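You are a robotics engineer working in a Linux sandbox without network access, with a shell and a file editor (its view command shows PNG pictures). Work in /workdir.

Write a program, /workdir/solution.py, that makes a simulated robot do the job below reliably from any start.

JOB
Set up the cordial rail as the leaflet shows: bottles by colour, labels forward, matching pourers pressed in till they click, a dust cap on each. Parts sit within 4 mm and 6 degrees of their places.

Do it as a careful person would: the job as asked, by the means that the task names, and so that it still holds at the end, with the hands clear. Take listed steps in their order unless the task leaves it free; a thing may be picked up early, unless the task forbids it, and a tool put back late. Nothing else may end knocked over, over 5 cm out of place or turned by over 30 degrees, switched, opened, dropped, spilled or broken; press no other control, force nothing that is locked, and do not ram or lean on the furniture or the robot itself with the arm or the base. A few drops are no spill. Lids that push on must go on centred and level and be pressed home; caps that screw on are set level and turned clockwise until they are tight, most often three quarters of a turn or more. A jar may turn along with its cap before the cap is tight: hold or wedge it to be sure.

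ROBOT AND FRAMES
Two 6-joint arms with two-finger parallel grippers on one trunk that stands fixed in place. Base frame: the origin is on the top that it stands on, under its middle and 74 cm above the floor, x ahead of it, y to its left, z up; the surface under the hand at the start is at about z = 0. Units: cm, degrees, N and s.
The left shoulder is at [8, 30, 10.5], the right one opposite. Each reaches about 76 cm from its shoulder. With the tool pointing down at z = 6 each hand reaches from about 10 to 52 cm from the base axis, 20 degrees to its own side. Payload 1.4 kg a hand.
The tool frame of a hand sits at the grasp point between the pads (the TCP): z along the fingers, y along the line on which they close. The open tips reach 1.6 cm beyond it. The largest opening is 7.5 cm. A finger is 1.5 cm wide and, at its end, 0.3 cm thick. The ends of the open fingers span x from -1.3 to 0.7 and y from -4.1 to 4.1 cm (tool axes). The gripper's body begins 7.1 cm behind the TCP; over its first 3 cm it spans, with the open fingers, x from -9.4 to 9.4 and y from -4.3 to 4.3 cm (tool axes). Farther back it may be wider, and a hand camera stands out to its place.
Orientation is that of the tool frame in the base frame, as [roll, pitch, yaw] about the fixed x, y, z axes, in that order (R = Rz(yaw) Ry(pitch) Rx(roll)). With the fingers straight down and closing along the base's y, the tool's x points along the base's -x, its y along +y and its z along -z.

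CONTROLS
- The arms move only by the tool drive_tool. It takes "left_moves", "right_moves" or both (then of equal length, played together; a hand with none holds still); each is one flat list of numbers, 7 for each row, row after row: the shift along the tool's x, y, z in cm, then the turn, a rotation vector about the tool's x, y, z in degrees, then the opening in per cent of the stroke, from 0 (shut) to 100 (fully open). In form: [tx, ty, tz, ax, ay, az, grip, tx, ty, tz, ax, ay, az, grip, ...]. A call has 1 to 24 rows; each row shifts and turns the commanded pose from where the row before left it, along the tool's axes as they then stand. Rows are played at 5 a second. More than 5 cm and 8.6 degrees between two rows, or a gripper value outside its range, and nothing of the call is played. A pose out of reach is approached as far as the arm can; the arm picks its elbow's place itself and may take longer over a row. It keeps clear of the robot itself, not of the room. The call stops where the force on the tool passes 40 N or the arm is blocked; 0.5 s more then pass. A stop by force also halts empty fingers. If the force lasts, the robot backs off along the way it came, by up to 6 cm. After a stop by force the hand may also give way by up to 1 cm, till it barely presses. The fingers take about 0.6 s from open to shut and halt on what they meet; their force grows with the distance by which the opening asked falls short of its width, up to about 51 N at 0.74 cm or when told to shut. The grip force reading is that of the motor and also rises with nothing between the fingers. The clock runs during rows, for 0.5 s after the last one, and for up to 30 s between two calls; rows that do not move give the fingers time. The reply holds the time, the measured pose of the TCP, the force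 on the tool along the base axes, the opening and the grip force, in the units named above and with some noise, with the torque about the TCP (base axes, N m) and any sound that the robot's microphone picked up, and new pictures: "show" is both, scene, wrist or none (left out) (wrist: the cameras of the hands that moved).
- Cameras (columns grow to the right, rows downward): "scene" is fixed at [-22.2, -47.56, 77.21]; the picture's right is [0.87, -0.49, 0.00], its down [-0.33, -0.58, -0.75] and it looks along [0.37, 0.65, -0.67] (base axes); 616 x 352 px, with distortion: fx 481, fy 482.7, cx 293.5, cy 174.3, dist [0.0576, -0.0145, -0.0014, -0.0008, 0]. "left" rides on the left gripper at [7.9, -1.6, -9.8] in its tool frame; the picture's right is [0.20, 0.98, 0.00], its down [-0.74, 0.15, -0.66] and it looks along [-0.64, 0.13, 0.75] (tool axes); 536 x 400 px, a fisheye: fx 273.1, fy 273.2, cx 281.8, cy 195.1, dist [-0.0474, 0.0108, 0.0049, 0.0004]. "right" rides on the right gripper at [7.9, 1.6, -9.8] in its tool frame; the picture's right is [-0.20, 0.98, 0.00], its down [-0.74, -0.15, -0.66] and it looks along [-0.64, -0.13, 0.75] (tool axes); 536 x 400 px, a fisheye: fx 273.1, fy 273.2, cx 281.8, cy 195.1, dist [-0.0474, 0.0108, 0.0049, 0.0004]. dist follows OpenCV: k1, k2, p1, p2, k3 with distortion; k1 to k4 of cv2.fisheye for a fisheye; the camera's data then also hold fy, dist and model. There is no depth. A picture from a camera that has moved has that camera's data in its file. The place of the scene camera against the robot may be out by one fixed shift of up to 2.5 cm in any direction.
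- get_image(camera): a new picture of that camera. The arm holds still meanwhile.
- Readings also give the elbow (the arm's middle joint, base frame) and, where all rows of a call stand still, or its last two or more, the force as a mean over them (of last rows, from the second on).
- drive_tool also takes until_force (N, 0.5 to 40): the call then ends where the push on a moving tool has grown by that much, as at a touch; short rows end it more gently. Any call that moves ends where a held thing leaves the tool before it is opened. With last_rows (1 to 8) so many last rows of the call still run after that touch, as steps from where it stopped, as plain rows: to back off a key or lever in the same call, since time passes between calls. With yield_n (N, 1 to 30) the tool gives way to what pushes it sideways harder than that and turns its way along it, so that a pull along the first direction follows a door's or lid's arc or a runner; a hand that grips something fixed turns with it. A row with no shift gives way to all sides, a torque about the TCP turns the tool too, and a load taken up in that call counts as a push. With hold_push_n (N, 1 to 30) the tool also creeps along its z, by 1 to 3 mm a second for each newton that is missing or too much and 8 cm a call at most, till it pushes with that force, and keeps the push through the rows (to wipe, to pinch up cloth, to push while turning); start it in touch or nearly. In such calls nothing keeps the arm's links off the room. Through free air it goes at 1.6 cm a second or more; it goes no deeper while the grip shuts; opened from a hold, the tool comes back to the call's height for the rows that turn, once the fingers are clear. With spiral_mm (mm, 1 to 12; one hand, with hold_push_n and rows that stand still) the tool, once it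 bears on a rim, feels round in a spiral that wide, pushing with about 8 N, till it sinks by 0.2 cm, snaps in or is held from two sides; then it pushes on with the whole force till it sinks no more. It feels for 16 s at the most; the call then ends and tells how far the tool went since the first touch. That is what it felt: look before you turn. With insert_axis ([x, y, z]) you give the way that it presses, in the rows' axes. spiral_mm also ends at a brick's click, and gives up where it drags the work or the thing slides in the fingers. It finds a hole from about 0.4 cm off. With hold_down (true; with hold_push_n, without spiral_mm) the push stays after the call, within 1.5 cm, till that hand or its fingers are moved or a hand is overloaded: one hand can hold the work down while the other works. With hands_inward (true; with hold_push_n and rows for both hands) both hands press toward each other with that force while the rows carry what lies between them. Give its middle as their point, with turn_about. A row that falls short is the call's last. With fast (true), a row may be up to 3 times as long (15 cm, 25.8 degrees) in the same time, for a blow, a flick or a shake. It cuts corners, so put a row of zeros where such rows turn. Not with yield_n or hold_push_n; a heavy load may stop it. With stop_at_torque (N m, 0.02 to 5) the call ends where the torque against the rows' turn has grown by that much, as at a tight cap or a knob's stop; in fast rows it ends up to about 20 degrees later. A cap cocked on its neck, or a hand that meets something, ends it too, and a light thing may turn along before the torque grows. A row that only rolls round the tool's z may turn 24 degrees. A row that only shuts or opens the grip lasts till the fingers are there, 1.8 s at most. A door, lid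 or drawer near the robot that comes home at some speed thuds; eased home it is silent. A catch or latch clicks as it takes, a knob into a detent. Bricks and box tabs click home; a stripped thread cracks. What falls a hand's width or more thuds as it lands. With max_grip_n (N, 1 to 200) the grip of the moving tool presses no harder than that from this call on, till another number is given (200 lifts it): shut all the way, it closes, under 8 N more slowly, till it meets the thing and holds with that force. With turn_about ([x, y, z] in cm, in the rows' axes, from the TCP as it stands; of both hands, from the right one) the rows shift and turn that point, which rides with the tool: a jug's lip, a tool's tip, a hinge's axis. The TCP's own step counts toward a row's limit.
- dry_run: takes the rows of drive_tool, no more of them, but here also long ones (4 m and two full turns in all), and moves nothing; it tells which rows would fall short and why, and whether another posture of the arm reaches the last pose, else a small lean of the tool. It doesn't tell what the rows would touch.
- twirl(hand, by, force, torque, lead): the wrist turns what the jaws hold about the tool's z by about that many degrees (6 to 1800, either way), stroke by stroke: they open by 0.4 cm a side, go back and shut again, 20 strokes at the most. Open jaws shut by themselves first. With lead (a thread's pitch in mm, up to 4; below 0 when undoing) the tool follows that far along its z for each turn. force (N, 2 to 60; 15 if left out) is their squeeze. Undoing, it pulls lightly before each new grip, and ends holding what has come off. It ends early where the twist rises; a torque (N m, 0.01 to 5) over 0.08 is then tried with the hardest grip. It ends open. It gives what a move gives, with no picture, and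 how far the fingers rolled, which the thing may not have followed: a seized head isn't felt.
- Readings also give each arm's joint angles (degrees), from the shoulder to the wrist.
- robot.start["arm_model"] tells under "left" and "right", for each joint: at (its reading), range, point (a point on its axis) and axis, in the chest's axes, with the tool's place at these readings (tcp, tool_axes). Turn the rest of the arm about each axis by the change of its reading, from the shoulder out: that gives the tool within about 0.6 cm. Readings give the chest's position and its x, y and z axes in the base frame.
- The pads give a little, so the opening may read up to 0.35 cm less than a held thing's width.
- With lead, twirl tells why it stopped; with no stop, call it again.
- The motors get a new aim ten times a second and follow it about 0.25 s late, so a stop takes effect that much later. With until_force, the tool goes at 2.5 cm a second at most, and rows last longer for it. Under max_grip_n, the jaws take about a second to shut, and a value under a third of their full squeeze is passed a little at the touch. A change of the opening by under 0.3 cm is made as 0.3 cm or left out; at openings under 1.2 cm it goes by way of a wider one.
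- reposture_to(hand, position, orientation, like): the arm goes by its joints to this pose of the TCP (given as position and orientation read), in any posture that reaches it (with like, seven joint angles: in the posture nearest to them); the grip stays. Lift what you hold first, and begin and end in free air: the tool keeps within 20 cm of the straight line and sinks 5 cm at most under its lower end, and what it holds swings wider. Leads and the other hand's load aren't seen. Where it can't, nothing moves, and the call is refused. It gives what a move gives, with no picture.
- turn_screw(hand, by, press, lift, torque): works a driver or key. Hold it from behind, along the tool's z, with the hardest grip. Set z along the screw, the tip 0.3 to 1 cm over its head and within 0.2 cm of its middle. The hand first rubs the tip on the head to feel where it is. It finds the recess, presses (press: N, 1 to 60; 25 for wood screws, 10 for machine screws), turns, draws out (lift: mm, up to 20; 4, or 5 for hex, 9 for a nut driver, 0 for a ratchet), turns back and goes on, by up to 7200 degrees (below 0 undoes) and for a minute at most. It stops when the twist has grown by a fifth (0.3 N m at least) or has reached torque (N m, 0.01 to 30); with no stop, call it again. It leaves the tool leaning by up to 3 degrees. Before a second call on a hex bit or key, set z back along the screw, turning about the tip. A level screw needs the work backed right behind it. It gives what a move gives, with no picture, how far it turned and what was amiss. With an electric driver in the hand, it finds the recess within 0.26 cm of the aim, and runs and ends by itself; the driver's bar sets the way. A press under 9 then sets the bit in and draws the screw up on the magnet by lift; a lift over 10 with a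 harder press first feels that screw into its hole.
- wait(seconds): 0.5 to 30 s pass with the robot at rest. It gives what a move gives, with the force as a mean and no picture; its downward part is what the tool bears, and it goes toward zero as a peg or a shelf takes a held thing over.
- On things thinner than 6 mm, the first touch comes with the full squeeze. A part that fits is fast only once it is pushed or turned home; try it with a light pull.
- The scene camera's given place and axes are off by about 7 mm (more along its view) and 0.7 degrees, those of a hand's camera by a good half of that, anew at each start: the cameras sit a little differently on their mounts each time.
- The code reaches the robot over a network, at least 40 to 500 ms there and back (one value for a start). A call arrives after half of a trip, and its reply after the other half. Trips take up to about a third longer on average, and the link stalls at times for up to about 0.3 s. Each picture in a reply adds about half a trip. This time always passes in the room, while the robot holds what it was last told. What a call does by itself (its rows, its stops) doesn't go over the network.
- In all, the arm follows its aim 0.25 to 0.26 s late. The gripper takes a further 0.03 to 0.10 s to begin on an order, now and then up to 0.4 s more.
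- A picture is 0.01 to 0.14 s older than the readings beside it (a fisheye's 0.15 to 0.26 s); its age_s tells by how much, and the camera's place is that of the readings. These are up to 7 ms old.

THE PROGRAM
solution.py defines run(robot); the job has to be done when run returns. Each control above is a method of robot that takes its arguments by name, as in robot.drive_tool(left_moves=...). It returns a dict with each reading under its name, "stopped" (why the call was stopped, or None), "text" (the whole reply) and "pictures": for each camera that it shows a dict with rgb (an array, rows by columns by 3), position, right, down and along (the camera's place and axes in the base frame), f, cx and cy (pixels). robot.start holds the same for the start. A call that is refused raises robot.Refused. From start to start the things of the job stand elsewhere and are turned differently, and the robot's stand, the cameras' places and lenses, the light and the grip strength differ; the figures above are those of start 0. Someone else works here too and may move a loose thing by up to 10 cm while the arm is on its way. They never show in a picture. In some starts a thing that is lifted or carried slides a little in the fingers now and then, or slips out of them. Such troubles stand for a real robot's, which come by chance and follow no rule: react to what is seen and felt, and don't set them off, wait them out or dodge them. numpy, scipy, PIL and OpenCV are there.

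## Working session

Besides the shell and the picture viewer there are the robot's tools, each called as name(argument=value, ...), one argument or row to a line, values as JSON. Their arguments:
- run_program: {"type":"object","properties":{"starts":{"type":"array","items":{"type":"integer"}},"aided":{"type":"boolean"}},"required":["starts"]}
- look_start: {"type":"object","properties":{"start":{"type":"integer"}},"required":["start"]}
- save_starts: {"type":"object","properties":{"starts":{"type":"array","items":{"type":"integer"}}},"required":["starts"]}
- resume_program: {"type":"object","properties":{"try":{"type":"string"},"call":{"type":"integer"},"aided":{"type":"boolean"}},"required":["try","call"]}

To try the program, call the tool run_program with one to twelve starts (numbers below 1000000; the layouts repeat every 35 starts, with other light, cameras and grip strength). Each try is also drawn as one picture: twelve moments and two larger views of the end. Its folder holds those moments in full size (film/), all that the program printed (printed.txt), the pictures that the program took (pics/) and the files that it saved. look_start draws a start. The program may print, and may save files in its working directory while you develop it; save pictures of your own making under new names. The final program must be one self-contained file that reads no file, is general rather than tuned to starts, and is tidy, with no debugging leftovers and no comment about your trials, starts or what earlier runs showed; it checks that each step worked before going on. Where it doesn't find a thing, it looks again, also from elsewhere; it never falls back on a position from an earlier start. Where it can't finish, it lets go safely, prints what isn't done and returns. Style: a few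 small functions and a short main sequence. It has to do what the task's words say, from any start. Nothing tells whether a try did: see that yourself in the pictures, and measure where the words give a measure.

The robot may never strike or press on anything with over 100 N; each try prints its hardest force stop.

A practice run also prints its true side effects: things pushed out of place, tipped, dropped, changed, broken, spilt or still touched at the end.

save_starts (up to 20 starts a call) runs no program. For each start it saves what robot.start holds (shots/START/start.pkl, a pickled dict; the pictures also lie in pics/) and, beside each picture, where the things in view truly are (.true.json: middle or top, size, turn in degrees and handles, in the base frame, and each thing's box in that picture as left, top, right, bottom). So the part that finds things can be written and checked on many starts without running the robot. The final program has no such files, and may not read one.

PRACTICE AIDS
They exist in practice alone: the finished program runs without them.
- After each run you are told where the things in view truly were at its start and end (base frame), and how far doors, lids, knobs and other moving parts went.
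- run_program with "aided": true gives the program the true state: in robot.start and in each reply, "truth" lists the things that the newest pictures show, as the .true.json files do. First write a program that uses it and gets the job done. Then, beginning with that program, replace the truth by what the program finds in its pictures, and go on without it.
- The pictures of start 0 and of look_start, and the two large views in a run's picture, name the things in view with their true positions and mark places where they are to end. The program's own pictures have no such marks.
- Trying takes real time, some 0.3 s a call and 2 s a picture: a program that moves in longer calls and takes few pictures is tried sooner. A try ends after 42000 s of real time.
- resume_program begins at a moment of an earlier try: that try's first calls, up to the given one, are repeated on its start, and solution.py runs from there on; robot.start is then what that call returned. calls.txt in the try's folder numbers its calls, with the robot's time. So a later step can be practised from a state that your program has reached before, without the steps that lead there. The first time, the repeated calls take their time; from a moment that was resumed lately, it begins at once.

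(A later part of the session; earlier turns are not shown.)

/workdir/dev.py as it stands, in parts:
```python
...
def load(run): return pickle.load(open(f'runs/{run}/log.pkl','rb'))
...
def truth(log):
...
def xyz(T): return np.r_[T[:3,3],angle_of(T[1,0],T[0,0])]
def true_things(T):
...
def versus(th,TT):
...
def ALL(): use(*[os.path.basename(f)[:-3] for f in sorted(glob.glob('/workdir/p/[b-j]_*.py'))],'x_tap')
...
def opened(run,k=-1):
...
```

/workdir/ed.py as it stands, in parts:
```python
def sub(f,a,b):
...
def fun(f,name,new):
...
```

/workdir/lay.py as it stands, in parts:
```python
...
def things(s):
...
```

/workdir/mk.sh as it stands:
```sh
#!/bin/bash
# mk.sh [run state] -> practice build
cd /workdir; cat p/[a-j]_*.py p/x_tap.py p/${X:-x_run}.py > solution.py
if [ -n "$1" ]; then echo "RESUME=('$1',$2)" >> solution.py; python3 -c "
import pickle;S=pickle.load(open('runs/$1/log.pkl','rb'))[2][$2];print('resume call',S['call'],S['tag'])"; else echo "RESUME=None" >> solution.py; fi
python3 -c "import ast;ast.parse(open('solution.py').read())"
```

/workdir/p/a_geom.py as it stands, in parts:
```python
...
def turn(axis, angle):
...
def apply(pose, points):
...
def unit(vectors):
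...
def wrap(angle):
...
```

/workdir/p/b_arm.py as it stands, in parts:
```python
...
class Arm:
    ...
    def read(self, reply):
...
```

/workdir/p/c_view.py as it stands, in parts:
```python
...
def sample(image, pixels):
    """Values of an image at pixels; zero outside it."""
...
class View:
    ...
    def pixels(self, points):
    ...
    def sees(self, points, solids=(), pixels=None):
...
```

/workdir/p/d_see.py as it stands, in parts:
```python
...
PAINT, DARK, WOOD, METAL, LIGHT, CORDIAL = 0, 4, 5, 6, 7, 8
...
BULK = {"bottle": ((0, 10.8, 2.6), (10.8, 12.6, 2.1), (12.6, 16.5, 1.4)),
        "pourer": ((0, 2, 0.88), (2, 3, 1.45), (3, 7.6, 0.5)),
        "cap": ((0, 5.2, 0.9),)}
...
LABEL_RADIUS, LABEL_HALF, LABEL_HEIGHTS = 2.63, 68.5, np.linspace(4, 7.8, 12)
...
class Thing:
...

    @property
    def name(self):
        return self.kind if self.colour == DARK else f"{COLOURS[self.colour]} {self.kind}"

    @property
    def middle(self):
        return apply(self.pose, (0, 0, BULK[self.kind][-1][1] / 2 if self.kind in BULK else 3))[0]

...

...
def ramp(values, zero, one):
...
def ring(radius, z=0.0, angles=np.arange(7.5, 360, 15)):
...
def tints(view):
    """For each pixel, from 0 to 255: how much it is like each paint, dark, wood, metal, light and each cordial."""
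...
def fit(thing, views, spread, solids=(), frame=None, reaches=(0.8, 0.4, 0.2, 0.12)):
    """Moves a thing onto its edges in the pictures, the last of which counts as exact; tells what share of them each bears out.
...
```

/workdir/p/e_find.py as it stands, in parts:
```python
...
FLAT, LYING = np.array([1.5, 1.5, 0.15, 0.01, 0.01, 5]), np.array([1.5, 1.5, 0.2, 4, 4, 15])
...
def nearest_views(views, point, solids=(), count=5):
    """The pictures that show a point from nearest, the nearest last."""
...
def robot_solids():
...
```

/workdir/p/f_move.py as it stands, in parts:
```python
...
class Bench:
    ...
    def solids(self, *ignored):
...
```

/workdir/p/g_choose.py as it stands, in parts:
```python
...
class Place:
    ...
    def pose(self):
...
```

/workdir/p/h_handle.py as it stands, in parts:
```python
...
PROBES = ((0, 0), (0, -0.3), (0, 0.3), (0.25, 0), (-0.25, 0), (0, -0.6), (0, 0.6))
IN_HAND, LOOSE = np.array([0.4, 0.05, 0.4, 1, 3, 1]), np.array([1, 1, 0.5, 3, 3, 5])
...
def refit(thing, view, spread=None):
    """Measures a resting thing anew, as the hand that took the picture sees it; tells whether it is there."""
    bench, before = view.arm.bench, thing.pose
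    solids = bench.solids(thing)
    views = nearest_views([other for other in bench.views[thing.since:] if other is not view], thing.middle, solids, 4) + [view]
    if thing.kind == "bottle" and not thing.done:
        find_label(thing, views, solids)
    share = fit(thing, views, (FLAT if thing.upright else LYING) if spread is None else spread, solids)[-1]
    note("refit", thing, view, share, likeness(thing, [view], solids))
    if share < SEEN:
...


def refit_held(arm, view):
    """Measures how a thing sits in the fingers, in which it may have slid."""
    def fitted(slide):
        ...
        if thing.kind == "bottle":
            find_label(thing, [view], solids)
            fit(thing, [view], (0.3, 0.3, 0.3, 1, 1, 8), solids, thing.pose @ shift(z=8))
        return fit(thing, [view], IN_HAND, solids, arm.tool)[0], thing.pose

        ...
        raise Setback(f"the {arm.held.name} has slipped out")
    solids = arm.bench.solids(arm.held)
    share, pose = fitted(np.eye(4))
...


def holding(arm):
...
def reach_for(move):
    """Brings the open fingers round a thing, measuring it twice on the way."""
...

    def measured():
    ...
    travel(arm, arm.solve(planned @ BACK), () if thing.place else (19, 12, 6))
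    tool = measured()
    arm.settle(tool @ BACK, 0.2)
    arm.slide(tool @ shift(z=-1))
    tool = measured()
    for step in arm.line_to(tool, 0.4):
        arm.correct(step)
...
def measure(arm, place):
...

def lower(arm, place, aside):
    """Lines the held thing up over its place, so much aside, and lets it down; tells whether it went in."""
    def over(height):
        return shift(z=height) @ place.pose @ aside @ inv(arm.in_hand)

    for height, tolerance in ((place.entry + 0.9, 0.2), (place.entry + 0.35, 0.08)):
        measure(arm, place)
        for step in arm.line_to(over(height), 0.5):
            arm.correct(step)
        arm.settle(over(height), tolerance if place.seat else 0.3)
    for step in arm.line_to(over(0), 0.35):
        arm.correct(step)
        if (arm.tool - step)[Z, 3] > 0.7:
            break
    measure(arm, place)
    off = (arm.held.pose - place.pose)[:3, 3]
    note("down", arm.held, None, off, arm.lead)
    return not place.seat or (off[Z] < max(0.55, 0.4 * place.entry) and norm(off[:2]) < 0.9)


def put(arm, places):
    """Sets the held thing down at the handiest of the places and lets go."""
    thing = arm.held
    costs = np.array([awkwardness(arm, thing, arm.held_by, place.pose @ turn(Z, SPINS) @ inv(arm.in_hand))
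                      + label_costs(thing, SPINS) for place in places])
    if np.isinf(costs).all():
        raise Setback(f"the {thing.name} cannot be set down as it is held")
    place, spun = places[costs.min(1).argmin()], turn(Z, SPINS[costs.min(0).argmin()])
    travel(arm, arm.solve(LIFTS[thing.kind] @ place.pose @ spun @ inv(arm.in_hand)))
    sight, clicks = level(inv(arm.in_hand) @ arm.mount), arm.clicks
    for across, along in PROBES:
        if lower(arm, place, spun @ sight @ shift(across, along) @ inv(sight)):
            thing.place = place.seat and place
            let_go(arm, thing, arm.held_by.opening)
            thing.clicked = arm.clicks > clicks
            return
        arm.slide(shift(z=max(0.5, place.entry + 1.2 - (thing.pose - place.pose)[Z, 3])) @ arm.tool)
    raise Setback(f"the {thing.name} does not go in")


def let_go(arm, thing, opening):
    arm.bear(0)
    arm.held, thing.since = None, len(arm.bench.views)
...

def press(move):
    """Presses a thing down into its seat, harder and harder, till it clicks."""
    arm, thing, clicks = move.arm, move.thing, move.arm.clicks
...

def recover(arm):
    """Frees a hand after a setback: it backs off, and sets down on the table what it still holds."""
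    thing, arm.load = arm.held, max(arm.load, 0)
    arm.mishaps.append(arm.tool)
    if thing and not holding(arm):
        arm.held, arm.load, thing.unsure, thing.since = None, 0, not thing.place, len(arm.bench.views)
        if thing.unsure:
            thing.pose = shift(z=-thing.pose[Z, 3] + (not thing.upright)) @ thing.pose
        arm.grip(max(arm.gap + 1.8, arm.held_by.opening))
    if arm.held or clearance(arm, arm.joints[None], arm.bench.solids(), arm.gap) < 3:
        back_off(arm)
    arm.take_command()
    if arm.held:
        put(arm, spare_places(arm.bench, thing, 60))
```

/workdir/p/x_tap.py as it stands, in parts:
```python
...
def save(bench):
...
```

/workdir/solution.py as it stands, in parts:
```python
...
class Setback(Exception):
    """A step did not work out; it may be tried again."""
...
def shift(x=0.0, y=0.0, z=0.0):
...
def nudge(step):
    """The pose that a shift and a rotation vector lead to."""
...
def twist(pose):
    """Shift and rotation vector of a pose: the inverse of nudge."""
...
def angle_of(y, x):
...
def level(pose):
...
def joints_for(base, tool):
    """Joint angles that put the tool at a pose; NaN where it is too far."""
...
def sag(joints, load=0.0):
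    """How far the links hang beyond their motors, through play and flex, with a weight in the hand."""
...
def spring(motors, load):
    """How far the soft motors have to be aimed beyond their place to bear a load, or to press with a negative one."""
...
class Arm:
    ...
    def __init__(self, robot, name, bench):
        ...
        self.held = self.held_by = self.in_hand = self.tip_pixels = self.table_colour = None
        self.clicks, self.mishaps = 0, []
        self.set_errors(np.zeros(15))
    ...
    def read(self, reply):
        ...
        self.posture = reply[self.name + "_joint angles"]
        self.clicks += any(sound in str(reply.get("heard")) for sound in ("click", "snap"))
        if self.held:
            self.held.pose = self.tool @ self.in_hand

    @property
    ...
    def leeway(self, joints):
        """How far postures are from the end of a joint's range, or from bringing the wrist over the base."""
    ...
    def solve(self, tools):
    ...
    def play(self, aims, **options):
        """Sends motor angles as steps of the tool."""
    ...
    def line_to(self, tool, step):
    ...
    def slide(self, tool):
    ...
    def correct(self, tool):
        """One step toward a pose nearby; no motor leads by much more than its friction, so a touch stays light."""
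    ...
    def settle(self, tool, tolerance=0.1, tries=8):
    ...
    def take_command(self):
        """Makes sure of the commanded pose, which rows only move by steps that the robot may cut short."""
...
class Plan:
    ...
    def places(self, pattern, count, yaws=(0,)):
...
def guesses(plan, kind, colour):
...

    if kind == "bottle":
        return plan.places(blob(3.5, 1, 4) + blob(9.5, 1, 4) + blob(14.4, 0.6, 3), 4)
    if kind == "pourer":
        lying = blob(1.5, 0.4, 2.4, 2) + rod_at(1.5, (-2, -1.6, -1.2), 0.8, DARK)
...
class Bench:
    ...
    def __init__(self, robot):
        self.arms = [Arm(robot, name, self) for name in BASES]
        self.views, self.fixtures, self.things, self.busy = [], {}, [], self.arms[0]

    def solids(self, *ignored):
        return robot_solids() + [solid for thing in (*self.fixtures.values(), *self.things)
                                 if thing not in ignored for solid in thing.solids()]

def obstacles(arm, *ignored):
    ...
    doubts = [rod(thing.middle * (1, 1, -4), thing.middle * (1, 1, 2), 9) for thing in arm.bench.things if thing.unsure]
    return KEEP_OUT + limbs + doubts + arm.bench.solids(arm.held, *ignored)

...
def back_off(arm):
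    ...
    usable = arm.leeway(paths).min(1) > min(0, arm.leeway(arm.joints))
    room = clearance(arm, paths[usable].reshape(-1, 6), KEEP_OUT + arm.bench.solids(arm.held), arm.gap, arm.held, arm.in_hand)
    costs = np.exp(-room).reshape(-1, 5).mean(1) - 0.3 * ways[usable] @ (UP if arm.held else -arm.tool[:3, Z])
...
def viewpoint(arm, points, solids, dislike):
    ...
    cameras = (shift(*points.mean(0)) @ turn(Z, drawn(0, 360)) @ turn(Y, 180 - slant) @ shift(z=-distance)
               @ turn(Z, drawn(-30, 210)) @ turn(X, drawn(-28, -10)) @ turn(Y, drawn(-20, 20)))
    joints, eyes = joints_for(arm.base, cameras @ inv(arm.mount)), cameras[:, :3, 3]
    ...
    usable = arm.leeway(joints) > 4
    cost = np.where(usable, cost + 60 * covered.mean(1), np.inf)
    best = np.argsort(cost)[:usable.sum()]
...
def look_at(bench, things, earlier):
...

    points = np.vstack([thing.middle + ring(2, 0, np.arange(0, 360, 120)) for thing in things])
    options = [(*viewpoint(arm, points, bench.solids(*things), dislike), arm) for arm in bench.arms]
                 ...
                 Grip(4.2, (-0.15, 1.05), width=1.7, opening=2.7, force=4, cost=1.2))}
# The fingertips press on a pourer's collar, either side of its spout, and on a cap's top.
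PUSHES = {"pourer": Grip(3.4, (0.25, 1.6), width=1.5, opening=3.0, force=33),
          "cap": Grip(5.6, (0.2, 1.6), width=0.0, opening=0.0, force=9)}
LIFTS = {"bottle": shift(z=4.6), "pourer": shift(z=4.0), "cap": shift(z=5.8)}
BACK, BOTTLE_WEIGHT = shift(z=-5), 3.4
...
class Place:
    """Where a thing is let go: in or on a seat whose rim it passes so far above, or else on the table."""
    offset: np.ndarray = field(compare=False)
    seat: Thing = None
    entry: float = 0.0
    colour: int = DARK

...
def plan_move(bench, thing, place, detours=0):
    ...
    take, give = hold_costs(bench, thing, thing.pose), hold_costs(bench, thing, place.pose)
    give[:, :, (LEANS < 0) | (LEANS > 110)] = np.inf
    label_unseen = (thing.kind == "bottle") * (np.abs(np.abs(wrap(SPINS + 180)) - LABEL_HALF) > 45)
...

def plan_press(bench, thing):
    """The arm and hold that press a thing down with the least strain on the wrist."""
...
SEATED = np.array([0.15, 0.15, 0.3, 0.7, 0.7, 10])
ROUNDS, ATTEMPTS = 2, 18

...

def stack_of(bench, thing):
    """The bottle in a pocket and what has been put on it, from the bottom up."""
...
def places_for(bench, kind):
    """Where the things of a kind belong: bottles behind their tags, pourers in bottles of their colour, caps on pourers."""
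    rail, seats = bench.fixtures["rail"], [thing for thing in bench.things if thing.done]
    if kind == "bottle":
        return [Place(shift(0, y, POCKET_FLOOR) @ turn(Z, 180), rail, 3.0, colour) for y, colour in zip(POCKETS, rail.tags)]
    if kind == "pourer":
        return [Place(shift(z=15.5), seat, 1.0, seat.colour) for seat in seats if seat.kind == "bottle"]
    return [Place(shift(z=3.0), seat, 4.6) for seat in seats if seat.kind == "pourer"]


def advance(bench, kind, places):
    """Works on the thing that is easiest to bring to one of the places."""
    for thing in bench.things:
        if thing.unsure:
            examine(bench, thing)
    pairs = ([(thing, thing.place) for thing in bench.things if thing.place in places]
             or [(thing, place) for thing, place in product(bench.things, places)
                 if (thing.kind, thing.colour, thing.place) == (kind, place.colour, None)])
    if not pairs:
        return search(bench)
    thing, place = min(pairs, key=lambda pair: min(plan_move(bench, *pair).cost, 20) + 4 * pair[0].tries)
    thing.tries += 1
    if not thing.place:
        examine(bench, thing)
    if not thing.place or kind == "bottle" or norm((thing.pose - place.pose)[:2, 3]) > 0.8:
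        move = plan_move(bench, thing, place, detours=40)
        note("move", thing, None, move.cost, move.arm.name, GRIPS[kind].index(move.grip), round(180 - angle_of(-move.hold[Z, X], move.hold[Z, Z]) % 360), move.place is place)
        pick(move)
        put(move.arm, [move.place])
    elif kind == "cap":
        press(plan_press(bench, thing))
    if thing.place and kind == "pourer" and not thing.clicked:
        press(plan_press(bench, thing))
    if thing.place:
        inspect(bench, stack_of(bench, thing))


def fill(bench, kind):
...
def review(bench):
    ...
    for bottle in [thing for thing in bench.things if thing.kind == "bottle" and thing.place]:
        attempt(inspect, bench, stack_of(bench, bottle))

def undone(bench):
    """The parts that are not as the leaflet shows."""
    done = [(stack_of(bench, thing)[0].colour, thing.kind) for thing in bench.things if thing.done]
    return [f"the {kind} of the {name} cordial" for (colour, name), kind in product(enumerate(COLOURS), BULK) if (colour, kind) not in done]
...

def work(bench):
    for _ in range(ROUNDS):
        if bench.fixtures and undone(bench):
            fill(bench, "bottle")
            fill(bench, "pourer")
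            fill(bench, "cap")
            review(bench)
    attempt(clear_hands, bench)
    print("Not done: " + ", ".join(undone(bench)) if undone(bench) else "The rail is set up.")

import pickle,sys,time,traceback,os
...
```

```bash
cd /workdir && cat > tmp/cols.py <<'E'
exec(open('/workdir/dev.py').read()); ALL()
rows=[]; H=np.arange(3.8,10.5,.3); A=np.arange(0,360,9)
runs=[f.split('/')[1] for f in sorted(glob.glob('runs/019*/log.pkl')+glob.glob('runs/020*/log.pkl'))]+['021_start2','017_start7','017_start4']
for ri,run in enumerate(runs):
    B,log,notes=opened(run); T0=truth(log[:73])
    for vi,v in enumerate(B.views):
        if vi>30 and vi%2: continue
        TT=true_things(v.truth or []); 
        for u in TT:
            if u.kind!='bottle' or norm(u.middle-v.eye)>50 or u.t['tilt']>2: continue
            u.pose=u.pose@turn(Z,-90); S=robot_solids()+[s for t in [*B.fixtures.values(),*TT] if t is not u for s in t.solids()]
            if not v.sees(u.middle,S): continue
            if fit(u,[v],(.4,.4,.2,.01,.01,.01),S)[0]<.55: continue
            P=apply(u.pose,ring(LABEL_RADIUS,H[:,None],A)); sight=v.eye-P[15]; sq=(unit(sight@u.pose[:3,:2])*ring(1,0,A)[:,:2]).sum(-1)
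            ok=(sq>.5)&v.sees(P[[8,17]],S).all(0)&(abs(abs(wrap(A))-68.5)>10); px=v.pixels(P)
            L=np.log((sample(v.rgb,px)+8)/v.arm.table_colour); C=sample(tints(v),px)[...,CORDIAL+u.colour]
            for k in np.nonzero(ok)[0]: rows.append((ri,u.colour,abs(wrap(A[k]))<68.5,norm(sight[k]),unit(sight[k])[2],u.middle[2],*C[:,k],*L[:,k].T.ravel()))
np.save('tmp/cols.npy',np.array(rows,np.float32)); print(len(rows))
E
OMP_NUM_THREADS=1 python3 tmp/cols.py; cat > tmp/a.py <<'E'
import numpy as np
np.set_printoptions(precision=2,suppress=True,linewidth=200)
R=np.load('tmp/cols.npy'); H=np.arange(3.8,10.5,.3); n=len(H); col=R[:,1].astype(int); y=R[:,2]>0; el=R[:,4]; C=R[:,6:6+n]; L=R[:,6+n:].reshape(-1,3,n)
st=(H>8.4)&(H<9.4); pa=(H>3.9)&(H<7.9); up=(H>5.8)&(H<7.9)
mn=L.min(1)
F={'now':C[:,st].max(1)-np.median(C[:,pa],1),'up':C[:,st].max(1)-np.median(C[:,up],1),'upmin':C[:,st].max(1)-np.percentile(C[:,up],25,1),'abs':-np.median(C[:,pa],1),
 'mn':np.median(mn[:,pa],1)-mn[:,st].min(1),'mnup':np.percentile(mn[:,up],70,1)-mn[:,st].min(1),'mnabs':np.median(mn[:,pa],1)}
for k,f in F.items():
    out=k
    for nm,m in (('low',el<.72),('steep',el>=.72),('rail',(el<.72)&(R[:,5]>8.6))):
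        ts=np.percentile(f[m],np.arange(1,100)); e=[((f[m]>t)!=y[m]).mean() for t in ts]; t=ts[np.argmin(e)]
        out+=f' | {nm} n={m.sum()} t={t:.2f} err={min(e):.3f} '+str(np.array([((f>t)!=y)[m&(col==c)].mean() for c in range(4)]))
    print(out)
for k in ('now','mnup','upmin'):
  for c in range(4): m=(el<.72)&(col==c); print(k,c,np.percentile(F[k][m&~y],(50,90,99)),np.percentile(F[k][m&y],(1,10,50)))
E
python3 tmp/a.py
```

```text
5062
now | low n=3008 t=47.64 err=0.006 [0.01 0.   0.01 0.01] | steep n=2054 t=30.86 err=0.014 [0.01 0.03 0.02 0.  ] | rail n=990 t=56.04 err=0.009 [0.02 0.   0.03 0.  ]
up | low n=3008 t=39.00 err=0.007 [0.01 0.   0.01 0.01] | steep n=2054 t=32.00 err=0.008 [0.01 0.01 0.01 0.  ] | rail n=990 t=47.04 err=0.011 [0.01 0.   0.03 0.01]
upmin | low n=3008 t=43.00 err=0.006 [0.01 0.   0.01 0.01] | steep n=2054 t=34.70 err=0.008 [0.01 0.01 0.   0.  ] | rail n=990 t=59.64 err=0.007 [0.01 0.   0.02 0.  ]
abs | low n=3008 t=-89.00 err=0.069 [0.06 0.08 0.08 0.06] | steep n=2054 t=-80.00 err=0.133 [0.15 0.13 0.11 0.14] | rail n=990 t=-92.74 err=0.066 [0.06 0.1  0.06 0.04]
mn | low n=3008 t=0.45 err=0.020 [0.01 0.01 0.05 0.02] | steep n=2054 t=0.34 err=0.025 [0.02 0.03 0.05 0.  ] | rail n=990 t=0.38 err=0.039 [0.05 0.01 0.08 0.04]
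mnup | low n=3008 t=0.43 err=0.010 [0.01 0.   0.02 0.01] | steep n=2054 t=0.34 err=0.004 [0.   0.   0.01 0.  ] | rail n=990 t=0.43 err=0.025 [0.05 0.   0.05 0.02]
mnabs | low n=3008 t=-0.67 err=0.093 [0.06 0.1  0.18 0.05] | steep n=2054 t=-0.42 err=0.122 [0.12 0.14 0.14 0.07] | rail n=990 t=-0.84 err=0.096 [0.06 0.13 0.16 0.04]
now 0 [16.  30.4 50. ] [ 62.19  76.   101.  ]
now 1 [12.   23.   41.68] [ 64.52  82.2  135.  ]
now 2 [13.   28.   51.16] [50.08 66.   90.  ]
now 3 [16. 31. 49.] [ 61.  76. 101.]
mnup 0 [0.1  0.29 0.57] [0.69 0.85 1.15]
mnup 1 [0.08 0.19 0.34] [0.61 0.86 1.39]
mnup 2 [0.08 0.24 0.75] [0.42 0.59 0.98]
mnup 3 [0.11 0.28 0.53] [0.61 0.72 1.02]
upmin 0 [15.   28.2  48.05] [ 68.38  82.   107.  ]
upmin 1 [12.   22.5  40.06] [ 67.72  90.   143.5 ]
upmin 2 [12.5 26.5 55.8] [59.62 73.9  95.  ]
upmin 3 [15.5  29.   43.07] [ 67.03  82.6  105.5 ]
```

```bash
cd /workdir && cat >> tmp/a.py <<'E'
for a,b in ((35,.3),(40,.35),(30,.3),(35,.25)):
  p=(F['upmin']>a)&(F['mnup']>b); print(a,b,[( (p&~y)[m].mean().round(4),(~p&y)[m].mean().round(4)) for m in (el<.72,el>=.72)])
E
python3 tmp/a.py | tail -4; python3 - <<'E'
from ed import *
fun('d_see','find_label','''
def find_label(bottle, views, solids):
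    """Turns a bottle about its axis so that its x is the middle of the side where a coloured stripe tops pale paper."""
    angles, votes = np.arange(0, 360, 3), 0
    points = apply(bottle.pose, ring(LABEL_RADIUS, np.r_[9.2, 8.9, 8.6, 5.9:7.8:0.3][:, None], angles))
    for view in views:
        sight, pixels = view.eye - points[0], view.pixels(points)
        square = ramp((unit(sight @ bottle.pose[:3, :3]) * ring(1, 0, angles)).sum(-1), 0.2, 0.6)
        square *= ramp((unit(sight @ bottle.pose[:3, :2]) * ring(1, 0, angles)[:, :2]).sum(-1), 0.4, 0.7)
        coloured, pale = sample(tints(view), pixels)[..., CORDIAL + bottle.colour], np.log(sample(view.rgb, pixels).min(-1) + 8)
        striped = np.minimum(ramp(coloured[:3].max(0) - np.percentile(coloured[3:], 25, 0), 15, 55),
                             ramp(np.percentile(pale[3:], 70, 0) - pale[:3].min(0), 0.1, 0.55)) - 0.5
        votes = votes + striped * square * view.sees(points[[0, 5]], solids).all(0) / (sight ** 2).sum(-1)
    off = np.abs(wrap(angles[:, None] - angles))
    scores = (ramp(off, LABEL_HALF + 4, LABEL_HALF - 4) - off / 3000) @ votes
    bottle.pose = bottle.pose @ turn(Z, angles[(scores - off[0] * np.abs(votes).max() / 200).argmax()])
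''')
E
cat > tmp/a.py <<'E'
exec(open('/workdir/dev.py').read()); ALL()
for f in sorted(glob.glob('runs/019*/log.pkl'))[::2]+['runs/020_start30/']:
    run=f.split('/')[1]; B,log,notes=opened(run,0); TT=true_things(truth(log)); o=run
    for b in B.things[:4]:
        u=versus(b,TT)[0]; S=B.solids(b); V=nearest_views(B.views,b.middle,S,6); e=lambda:round(wrap(xyz(b.pose)[3]-u.t['yaw']+90)); o+=f' | {e()}'
        find_label(b,V,S); fit(b,V,FLAT,S); o+=f' {e()}'; find_label(b,B.views,S); fit(b,V,FLAT,S); o+=f' {e()}'
    print(o)
E
OMP_NUM_THREADS=1 python3 tmp/a.py
```

```text
35 0.3 [(np.float64(0.018), np.float64(0.0)), (np.float64(0.0019), np.float64(0.0049))]
40 0.35 [(np.float64(0.0073), np.float64(0.0)), (np.float64(0.001), np.float64(0.0107))]
30 0.3 [(np.float64(0.0243), np.float64(0.0)), (np.float64(0.0039), np.float64(0.0015))]
35 0.25 [(np.float64(0.0199), np.float64(0.0)), (np.float64(0.0029), np.float64(0.0044))]
019_start10 | 136 0 0 | 1 2 1 | 22 7 -8 | -98 1 1
019_start13 | -1 -1 -1 | 0 0 0 | 31 -1 -2 | -99 2 2
019_start15 | -1 -1 -1 | 4 4 5 | -4 -5 1 | -17 -17 -17
019_start17 | 100 -2 -2 | 78 0 0 | -108 -2 -2 | 0 1 1
019_start19 | 0 0 0 | -1 0 0 | 123 -1 -1 | -84 -61 0
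019_start21 | -2 -2 -2 | 25 25 -8 | 14 -6 -6 | 89 -1 -1
020_start30 | 97 -2 -2 | -3 -2 -2 | -147 -1 -1 | 153 -1 -1
```

```bash
cd /workdir && python3 - <<'E'
from ed import *
s=open('p/d_see.py').read()
s+='''

def locate(thing, views, spread, solids, frame=None):
    """As fit, but a bottle's label is sought all round it."""
    if thing.kind == "bottle":
        rough = replace(thing)
        fit(rough, views, spread, solids, frame, (0.8, 0.4))
        thing.pose = thing.pose @ turn(Z, find_label(rough, views, solids))
    return fit(thing, views, spread, solids, frame)
'''
open('p/d_see.py','w').write(s)
sub('d_see','"""Turns a bottle about its axis so that its x is the middle of the side where a coloured stripe tops pale paper."""','"""The angle from a bottle\'s x to the middle of its label: the side where a coloured stripe tops pale paper."""')
sub('d_see','bottle.pose = bottle.pose @ turn(Z, angles[(scores - off[0] * np.abs(votes).max() / 200).argmax()])','return angles[(scores - off[0] * np.abs(votes).max() / 200).argmax()]')
sub('d_see','''    @property
    def upright(self):''','''    @property
    def base(self):
        """The bottle that it sits on, or else itself."""
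        return self.place.seat.base if self.place and self.kind != "bottle" else self

    @property
    def upright(self):''')
sub('e_find','''            if kind == "bottle":
                find_label(thing, views, solids)
            fit(thing, views,''','''            locate(thing, views,''')
sub('f_move','''        return robot_solids() + [solid for thing in (*self.fixtures.values(), *self.things)
                                 if thing not in ignored for solid in thing.solids()]''','''        """All that stands in the room, but for some things and what is carried."""
        carried = [arm.held for arm in self.arms]
        return robot_solids() + [solid for thing in (*self.fixtures.values(), *self.things)
                                 if thing not in ignored and thing.base not in carried for solid in thing.solids()]''')
sub('f_move','arm.bench.solids(arm.held, *ignored)','arm.bench.solids(*ignored)')
sub('f_move','KEEP_OUT + arm.bench.solids(arm.held)','KEEP_OUT + arm.bench.solids()')
sub('f_move','cost + 60 * covered.mean(1)','cost + 120 * covered.mean(1)')
sub('f_move','@ turn(X, drawn(-28, -10)) @ turn(Y, drawn(-20, 20)))','@ turn(X, drawn(-25, -5)) @ turn(Y, drawn(-15, 15)))')
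sub('f_move','''    points = np.vstack([thing.middle + ring(2, 0, np.arange(0, 360, 120)) for thing in things])''','''    points = np.vstack([thing.middle + ring(2.2, z, np.arange(0, 360, 120))
                        for thing in things for z in ((-3.5, 6) if thing.kind == "bottle" else (0.5,))])''')
# arm
fun('b_arm','bear','''
    def bear(self, load, joints):
        """Eases over to aiming at a posture with a load in the hand, or pressing down there with a negative one."""
        rows, self.load = int(abs(load - self.load) / 1.5) + 3, load
        aim = joints - self.offsets - sag(self.motors, load) + self.heading * self.friction + spring(self.motors, load)
        self.play(np.linspace(self.aim, aim, rows)[1:])

    def relax(self):
        """Eases off until the motors neither push nor pull."""
        for _ in range(1 + (self.load < 0)):
            rest = self.motors + sag(self.motors, self.load) - sag(self.motors)
            rows, self.load = int(abs(self.load) / 2.5) + 3, 0.0
            self.play(np.linspace(self.aim, rest, rows)[1:])
''')
# choose
sub('g_choose','''# The fingertips press on a pourer's collar, either side of its spout, and on a cap's top.
PUSHES = {"pourer": Grip(3.4, (0.25, 1.6), width=1.5, opening=3.0, force=33),
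          "cap": Grip(5.6, (0.2, 1.6), width=0.0, opening=0.0, force=9)}
''','''PRESS_GRIPS = {"pourer": Grip(4.2, (-0.15, 0.8), width=0.9, opening=2.6),
               "cap": Grip(3.2, (-0.2, 0.6), width=1.7, opening=3.6, force=22)}
# How far above its seat a thing starts to bind, and how hard it is pressed home.
BINDS, PRESS_FORCES = {"bottle": 0.0, "pourer": 0.3, "cap": 1.0}, {"pourer": 33, "cap": 27}
''')
sub('g_choose','''    entry: float = 0.0
    colour''','''    entry: float = field(default=0.0, compare=False)
    colour''')
sub('g_choose','"""Where a thing is let go: in or on a seat whose rim it passes so far above, or else on the table."""','"""Where a thing goes: in or on a seat whose rim it meets so far above, or else on the table."""')
fun('g_choose','plan_press','''
def strain(arm, thing, tools):
    """How hard it is on the soft joints to press a thing home with the tool at each pose; at 10 they near their limit."""
    joints = joints_for(arm.base, tools)
    bend = np.nan_to_num(spring(joints - arm.offsets, -PRESS_FORCES.get(thing.kind, 0)))
    return ((bend / 10) ** 4).sum(-1) + (2 - arm.leeway(joints + bend)).clip(0) * 3


def plan_press(bench, thing):
    grip = PRESS_GRIPS[thing.kind]
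    tools = level(thing.pose) @ grip.holds()
    costs = [awkwardness(arm, thing, grip, tools) + strain(arm, thing, tools) + 9 * (LEANS[:, None] < 0) for arm in bench.arms]
    arm, lean, spin = np.unravel_index(np.argmin(costs), np.shape(costs))
    return Move(np.min(costs), bench.arms[arm], thing, grip, grip.holds()[lean, spin])
''')
sub('g_choose','''    give[:, :, (LEANS < 0)''','''    give += [[strain(arm, thing, place.pose @ grip.holds()).clip(0, 10) / 5 for grip in GRIPS[thing.kind]] for arm in bench.arms]
    give[:, :, (LEANS < 0)''')
# handle
sub('h_handle','''    solids = bench.solids(thing)
''','''    solids = bench.solids(thing) + (view.arm.held.solids() if view.arm.held else [])
''')
sub('h_handle','''    if thing.kind == "bottle" and not thing.done:
        find_label(thing, views, solids)
    share = fit(thing, views, (FLAT if thing.upright else LYING) if spread is None else spread, solids)[-1]
''','''    spread = (FLAT if thing.upright else LYING) if spread is None else spread
    share = (fit if thing.done else locate)(thing, views, spread, solids)[-1]
''')
sub('h_handle','''            find_label(thing, [view], solids)
            fit(thing, [view], (0.3''','''            locate(thing, [view], (0.3''')
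sub('h_handle','solids = arm.bench.solids(arm.held)','solids = arm.bench.solids()')
fun('h_handle','pick','''
def grasp(move):
    arm, thing, grip = move.arm, move.thing, move.grip
    reach_for(move)
    arm.grip(0, grip.force)
    note("gripped", thing, None, arm.gap)
    pivot = inv(arm.tool) @ thing.pose @ shift(z=grip.height)
    squared = nudge(np.r_[pivot[:3, 3] * (1, 0, 1), np.degrees(np.cross(pivot[:3, Z], pivot[:3, Z] * (1, 0, 1)))])
    arm.held, arm.held_by, arm.in_hand = thing, grip, squared @ shift(*-pivot[:3, 3]) @ pivot @ shift(z=-grip.height)
    if not holding(arm):
        raise Setback(f"the {thing.name} is not between the fingers")
    if thing.kind == "bottle":
        arm.bear(BOTTLE_WEIGHT, arm.joints)


def carry(move):
    arm, thing = move.arm, move.thing
    grasp(move)
    thing.place, thing.moves, thing.clicked = None, thing.moves + 1, False
    arm.slide(LIFTS[thing.kind] @ arm.tool)
    refit_held(arm, look(arm))
    put(arm, [move.place])


def trim(move):
    """Turns and centres a bottle in its pocket without lifting it out."""
    arm = move.arm
    grasp(move)
    for _ in range(2):
        measure(arm, move.place)
        arm.creep(shift(z=0.05) @ move.place.pose @ inv(arm.in_hand), 0.3, 0.08)
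    let_go(arm)


def press(move):
    grasp(move)
    push_home(move.arm)
    let_go(move.arm)
''')
sub('h_handle','''    tool = measured()
    for step in arm.line_to(tool, 0.4):
        arm.correct(step)
    arm.settle(tool, tries=4)
''','''    arm.creep(measured(), 0.4, 0.1)
''')
sub('h_handle','arm.settle(tool @ BACK, 0.2)','arm.creep(tool @ BACK, 1.0, 0.2)')
fun('b_arm','settle','''
    def creep(self, tool, step, tolerance):
        """Goes to a pose nearby in small steps, correcting each by the readings."""
        for pose in self.line_to(tool, step)[:-1]:
            self.correct(pose)
        for _ in range(7):
            if norm(np.r_[(self.tool - tool)[:3, 3] * (1, 1, 0.5), 0.08 * twist(inv(tool) @ self.tool)[3:]]) > tolerance:
                self.correct(tool)
''')
fun('h_handle','lower','''
def lower(arm, place, aside):
    """Lines the held thing up over its place, so much aside, and lets it down; tells whether it went in."""
    def over(height):
        return shift(z=height) @ place.pose @ aside @ inv(arm.in_hand)

    for height, tolerance in ((place.entry + 0.9, 0.2), (place.entry + 0.35, 0.08)) if place.seat else ((1.0, 0.3),):
        measure(arm, place)
        arm.creep(over(height), 0.5, tolerance)
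    bind = BINDS[arm.held.kind] if place.seat else 0
    for step in arm.line_to(over(bind), 0.35):
        arm.correct(step)
        if (arm.tool - step)[Z, 3] > 0.7:
            break
    measure(arm, place)
    off = (arm.held.pose - place.pose)[:3, 3]
    note("down", arm.held, None, off, arm.lead)
    return not place.seat or (off[Z] < bind + 0.9 and norm(off[:2]) < 0.9)


def push_home(arm):
    """Presses the held thing straight down into its seat, harder and harder, till it clicks."""
    thing, start = arm.held, arm.joints
    sink = arm.solve(shift(z=-np.clip((thing.pose - thing.place.pose)[Z, 3], 0.2, 1.2)) @ arm.tool) - start
    arm.heading = np.sign(sink) * (np.abs(sink) > 0.2 * np.abs(sink).max())
    tool = arm.tool
    for force in range(3, PRESS_FORCES[thing.kind] + 1, 3):
        if holding(arm) and not thing.clicked:
            arm.bear(-force, start + sink * min(1, force / 21))
    note("press", thing, look(arm), arm.load, thing.clicked, (arm.tool - tool)[:3, 3], arm.aim - arm.motors, arm.gap)
''')
fun('h_handle','put','''
def put(arm, places):
    """Sets the held thing down at the handiest of the places and lets go."""
    thing = arm.held
    costs = np.array([awkwardness(arm, thing, arm.held_by, place.pose @ turn(Z, SPINS) @ inv(arm.in_hand))
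                      + label_costs(thing, SPINS) + bool(place.seat) * strain(arm, thing, place.pose @ turn(Z, SPINS) @ inv(arm.in_hand)).clip(0, 10) / 5
                      for place in places])
    if np.isinf(costs).all():
        raise Setback(f"the {thing.name} cannot be set down as it is held")
    place, spun = places[costs.min(1).argmin()], turn(Z, SPINS[costs.min(0).argmin()])
    travel(arm, arm.solve(LIFTS[thing.kind] @ place.pose @ spun @ inv(arm.in_hand)))
    sight = level(inv(arm.in_hand) @ arm.mount)
    for across, along in PROBES:
        if lower(arm, place, spun @ sight @ shift(across, along) @ inv(sight)):
            thing.place = place.seat and place
            if thing.place and thing.kind in PRESS_GRIPS and strain(arm, thing, arm.tool) < 8:
                arm.grip(0, PRESS_GRIPS[thing.kind].force)
                push_home(arm)
            return let_go(arm)
        arm.slide(shift(z=max(0.5, place.entry + 1.2 - (thing.pose - place.pose)[Z, 3])) @ arm.tool)
    raise Setback(f"the {thing.name} does not go in")
''')
fun('h_handle','let_go','''
def let_go(arm):
    arm.relax()
    thing, arm.held = arm.held, None
    thing.since = len(arm.bench.views)
    arm.grip(arm.held_by.opening, 10)
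    refit(thing, look(arm), LOOSE)
    arm.slide(arm.tool @ BACK)
''')
s=open('p/h_handle.py').read(); a=s.index('def press(move):\n    """Presses a thing down into'); b=s.index('def recover(arm)'); open('p/h_handle.py','w').write(s[:a]+s[b:])
fun('h_handle','recover','''
def recover(arm):
    """Frees a hand after a setback: it backs off, and sets down on the table what it still carries."""
    thing, arm.load = arm.held, max(arm.load, 0)
    arm.mishaps.append(arm.tool)
    if thing and (thing.place or not holding(arm)):
        arm.relax()
        arm.held, thing.since = None, len(arm.bench.views)
        if not thing.place:
            lose(thing)
        arm.grip(max(arm.gap + 1.8, arm.held_by.opening), 10)
    if arm.held or clearance(arm, arm.joints[None], arm.bench.solids(), arm.gap) < 3:
        back_off(arm)
    arm.take_command()
    if arm.held:
        put(arm, spare_places(arm.bench, thing, 60))


def lose(thing):
    """Takes a thing to have fallen onto the table, somewhere below where it was."""
    thing.pose = shift(z=(not thing.upright) - thing.pose[Z, 3]) @ thing.pose
    thing.unsure, thing.place, thing.done = True, None, False
''')
sub('b_arm','''        self.clicks += any(sound in str(reply.get("heard")) for sound in ("click", "snap"))
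        if self.held:
''','''        if self.held:
            self.held.clicked |= any(sound in str(reply.get("heard")) for sound in ("click", "snap"))
''')
sub('b_arm','self.clicks, self.mishaps = 0, []','self.mishaps = []')
# main
fun('i_main','stack_of','''
def stack_of(bench, bottle):
    """A bottle and what has been put on it, from the bottom up."""
    return [thing for kind in BULK for thing in bench.things if thing.kind == kind and thing.base is bottle]
''')
fun('i_main','inspect','''
def misfit(thing):
    """How far a thing is from its place: sideways and upward in cm, and about its axis in degrees if it has a label."""
    off = thing.middle - replace(thing, pose=thing.place.pose).middle
    return norm(off[:2]), off[Z], abs(twist(inv(thing.place.pose) @ thing.pose)[5]) * (thing.kind == "bottle")


def inspect(bench, bottle):
    """Looks at a pocket from two sides and marks the parts in it that are as they should be."""
    rail, stack, views = bench.fixtures["rail"], stack_of(bench, bottle), []
    for _ in range(2):
        views.append(look_at(bench, stack, views))
    fit(rail, views, (1, 1, 0.3, 0.01, 0.01, 0.3), bench.solids(rail), bottle.place.pose)
    for thing in stack:
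        seated = replace(thing, pose=thing.place.pose)
        share = locate(seated, views, SEATED, bench.solids(thing)).mean()
        note("inspect", seated, views[-1], share, np.array(misfit(seated)), wrap(angle_of(seated.pose[Y, X], seated.pose[X, X]) + 90))
        if share > 0.45:
            thing.pose = seated.pose
            thing.done = np.less(misfit(thing), TOLERANCES).all() and (thing.kind != "pourer" or thing.clicked)
        elif refit(thing, views[-1], LOOSE):
            thing.done = False
        else:
            lose(thing)
''')
sub('i_main','Place(shift(z=15.5), seat, 1.0, seat.colour)','Place(shift(z=14.5), seat, 2.0, seat.colour)')
sub('i_main','Place(shift(z=3.0), seat, 4.6)','Place(shift(z=3.2), seat, 4.4)')
sub('i_main','[thing for thing in bench.things if thing.done]\n    if kind','[thing for thing in bench.things if thing.place]\n    if kind')
fun('i_main','advance','''
def advance(bench, kind, places):
    """Works on the thing that is easiest to bring to one of the places."""
    for thing in bench.things:
        if thing.unsure:
            examine(bench, thing)
    pairs = ([(thing, thing.place) for thing in bench.things if thing.place in places]
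             or [(thing, place) for thing, place in product(bench.things, places)
                 if (thing.kind, thing.colour, thing.place) == (kind, place.colour, None)])
    if not pairs:
        bench.tries += places
        return search(bench)
    thing, place = min(pairs, key=lambda pair: min(plan_move(bench, *pair).cost, 20) + 3 * pair[0].tries)
    thing.tries += 1
    bench.tries.append(place)
    aside, high, turned = misfit(thing) if thing.place else (np.inf,) * 3
    if not thing.place:
        examine(bench, thing)
    if kind != "bottle" and aside < 0.8:
        press(plan_press(bench, thing))
    else:
        move = plan_move(bench, thing, place, detours=40 * (turned > 15))
        note("move", thing, None, move.cost, move.arm.name, GRIPS[kind].index(move.grip), round(180 - angle_of(-move.hold[Z, X], move.hold[Z, Z]) % 360), move.place is place)
        (trim if high < 1 and turned < 15 else carry)(move)
    if thing.place:
        inspect(bench, thing.base)
''')
fun('i_main','fill','''
def next_places(bench):
    """The kind of thing whose turn it is, in the leaflet's order, and its places that are not right yet."""
    filled = [thing.place for thing in bench.things if thing.done]
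    for kind in BULK:
        if places := [place for place in places_for(bench, kind) if place not in filled and bench.tries.count(place) < MOST_TRIES]:
            return kind, places
    return None
''')
sub('i_main','attempt(inspect, bench, stack_of(bench, bottle))','attempt(inspect, bench, bottle)')
sub('i_main','stack_of(bench, thing)[0].colour','thing.base.colour')
fun('i_main','work','''
def work(bench):
    while bench.fixtures and (task := next_places(bench)):
        state(bench, task[0])
        attempt(advance, bench, *task)
        if not next_places(bench):
            review(bench)
    attempt(clear_hands, bench)
    print("Not done: " + ", ".join(undone(bench)) if undone(bench) else "The rail is set up.")
''')
sub('i_main','ROUNDS, ATTEMPTS = 2, 18','TOLERANCES, MOST_TRIES = (0.36, 0.25, 3.2), 9')
sub('f_move','self.views, self.fixtures, self.things, self.busy = [], {}, [], self.arms[0]','self.views, self.fixtures, self.things, self.tries, self.busy = [], {}, [], [], self.arms[0]')
E
./mk.sh; cat > tmp/names.py <<'E'
import ast,builtins,sys
src=open('/workdir/solution.py').read(); t=ast.parse(src)
defs=set(dir(builtins))
for n in ast.walk(t):
    if isinstance(n,(ast.FunctionDef,ast.ClassDef)): defs.add(n.name)
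    elif isinstance(n,ast.alias): defs.add((n.asname or n.name).split('.')[0])
top=set(defs)
for n in t.body:
    if not isinstance(n,(ast.FunctionDef,ast.ClassDef)): top|={x.id for x in ast.walk(n) if isinstance(x,ast.Name) and isinstance(x.ctx,ast.Store)}
used={x.id for x in ast.walk(t) if isinstance(x,ast.Name) and isinstance(x.ctx,ast.Load)}|{x.attr for x in ast.walk(t) if isinstance(x,ast.Attribute)}
for f in [g for n in t.body for g in (n.body if isinstance(n,ast.ClassDef) else [n]) if isinstance(g,ast.FunctionDef)]:
    st={x.id for x in ast.walk(f) if isinstance(x,ast.Name) and isinstance(x.ctx,ast.Store)}|{x.arg for x in ast.walk(f) if isinstance(x,ast.arg)}|{x.name for x in ast.walk(f) if isinstance(x,ast.ExceptHandler)}
    ld={x.id for x in ast.walk(f) if isinstance(x,ast.Name) and isinstance(x.ctx,ast.Load)}
    if ld-st-top: print('undefined',f.name,ld-st-top)
    if st-ld-{'_','self',None}: print('unused',f.name,st-ld-{'_','self',None})
print('unused top',top-used-set(dir(builtins)))
E
python3 tmp/names.py
cat > tmp/a.py <<'E'
exec(open('/workdir/dev.py').read()); ALL()
B,log,notes=opened('019_start12',0); t=time.time(); print(next_places(B)[0]); k,P=next_places(B); m=plan_move(B,B.things[0],P[0],40); print(m.cost,time.time()-t)
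b=B.things[0]; b.place=P[0]; b.pose=P[0].pose; print(misfit(b),stack_of(B,b)[0].name); p=places_for(B,'pourer')[0]; t=time.time(); m=plan_move(B,B.things[4],p,40); print(m.cost,time.time()-t)
B.things[4].pose=p.pose; print(plan_press(B,B.things[4]).cost)
n=0
for v in B.views:
    for t in B.things[1:4]+B.things[5:]: n+=gone(t,v,B.solids(t))
print(n)
E
OMP_NUM_THREADS=1 python3 tmp/a.py
```

```text
unused __init__ {'TAP'}
unused strip {'s'}
undefined note {'TAP'}
undefined _vinit {'TAP'}
undefined state {'TAP'}
undefined save {'TAP'}
unused resumed {'notes'}
unused top {'__getattr__', 'sys', '_'}
bottle
7.240606249907385 0.16787242889404297
(np.float64(0.0), np.float64(0.0), np.float64(1.5337182514536397e-17)) red bottle
7.665739945621667 0.21487641334533691
3.493002024321571
0
```

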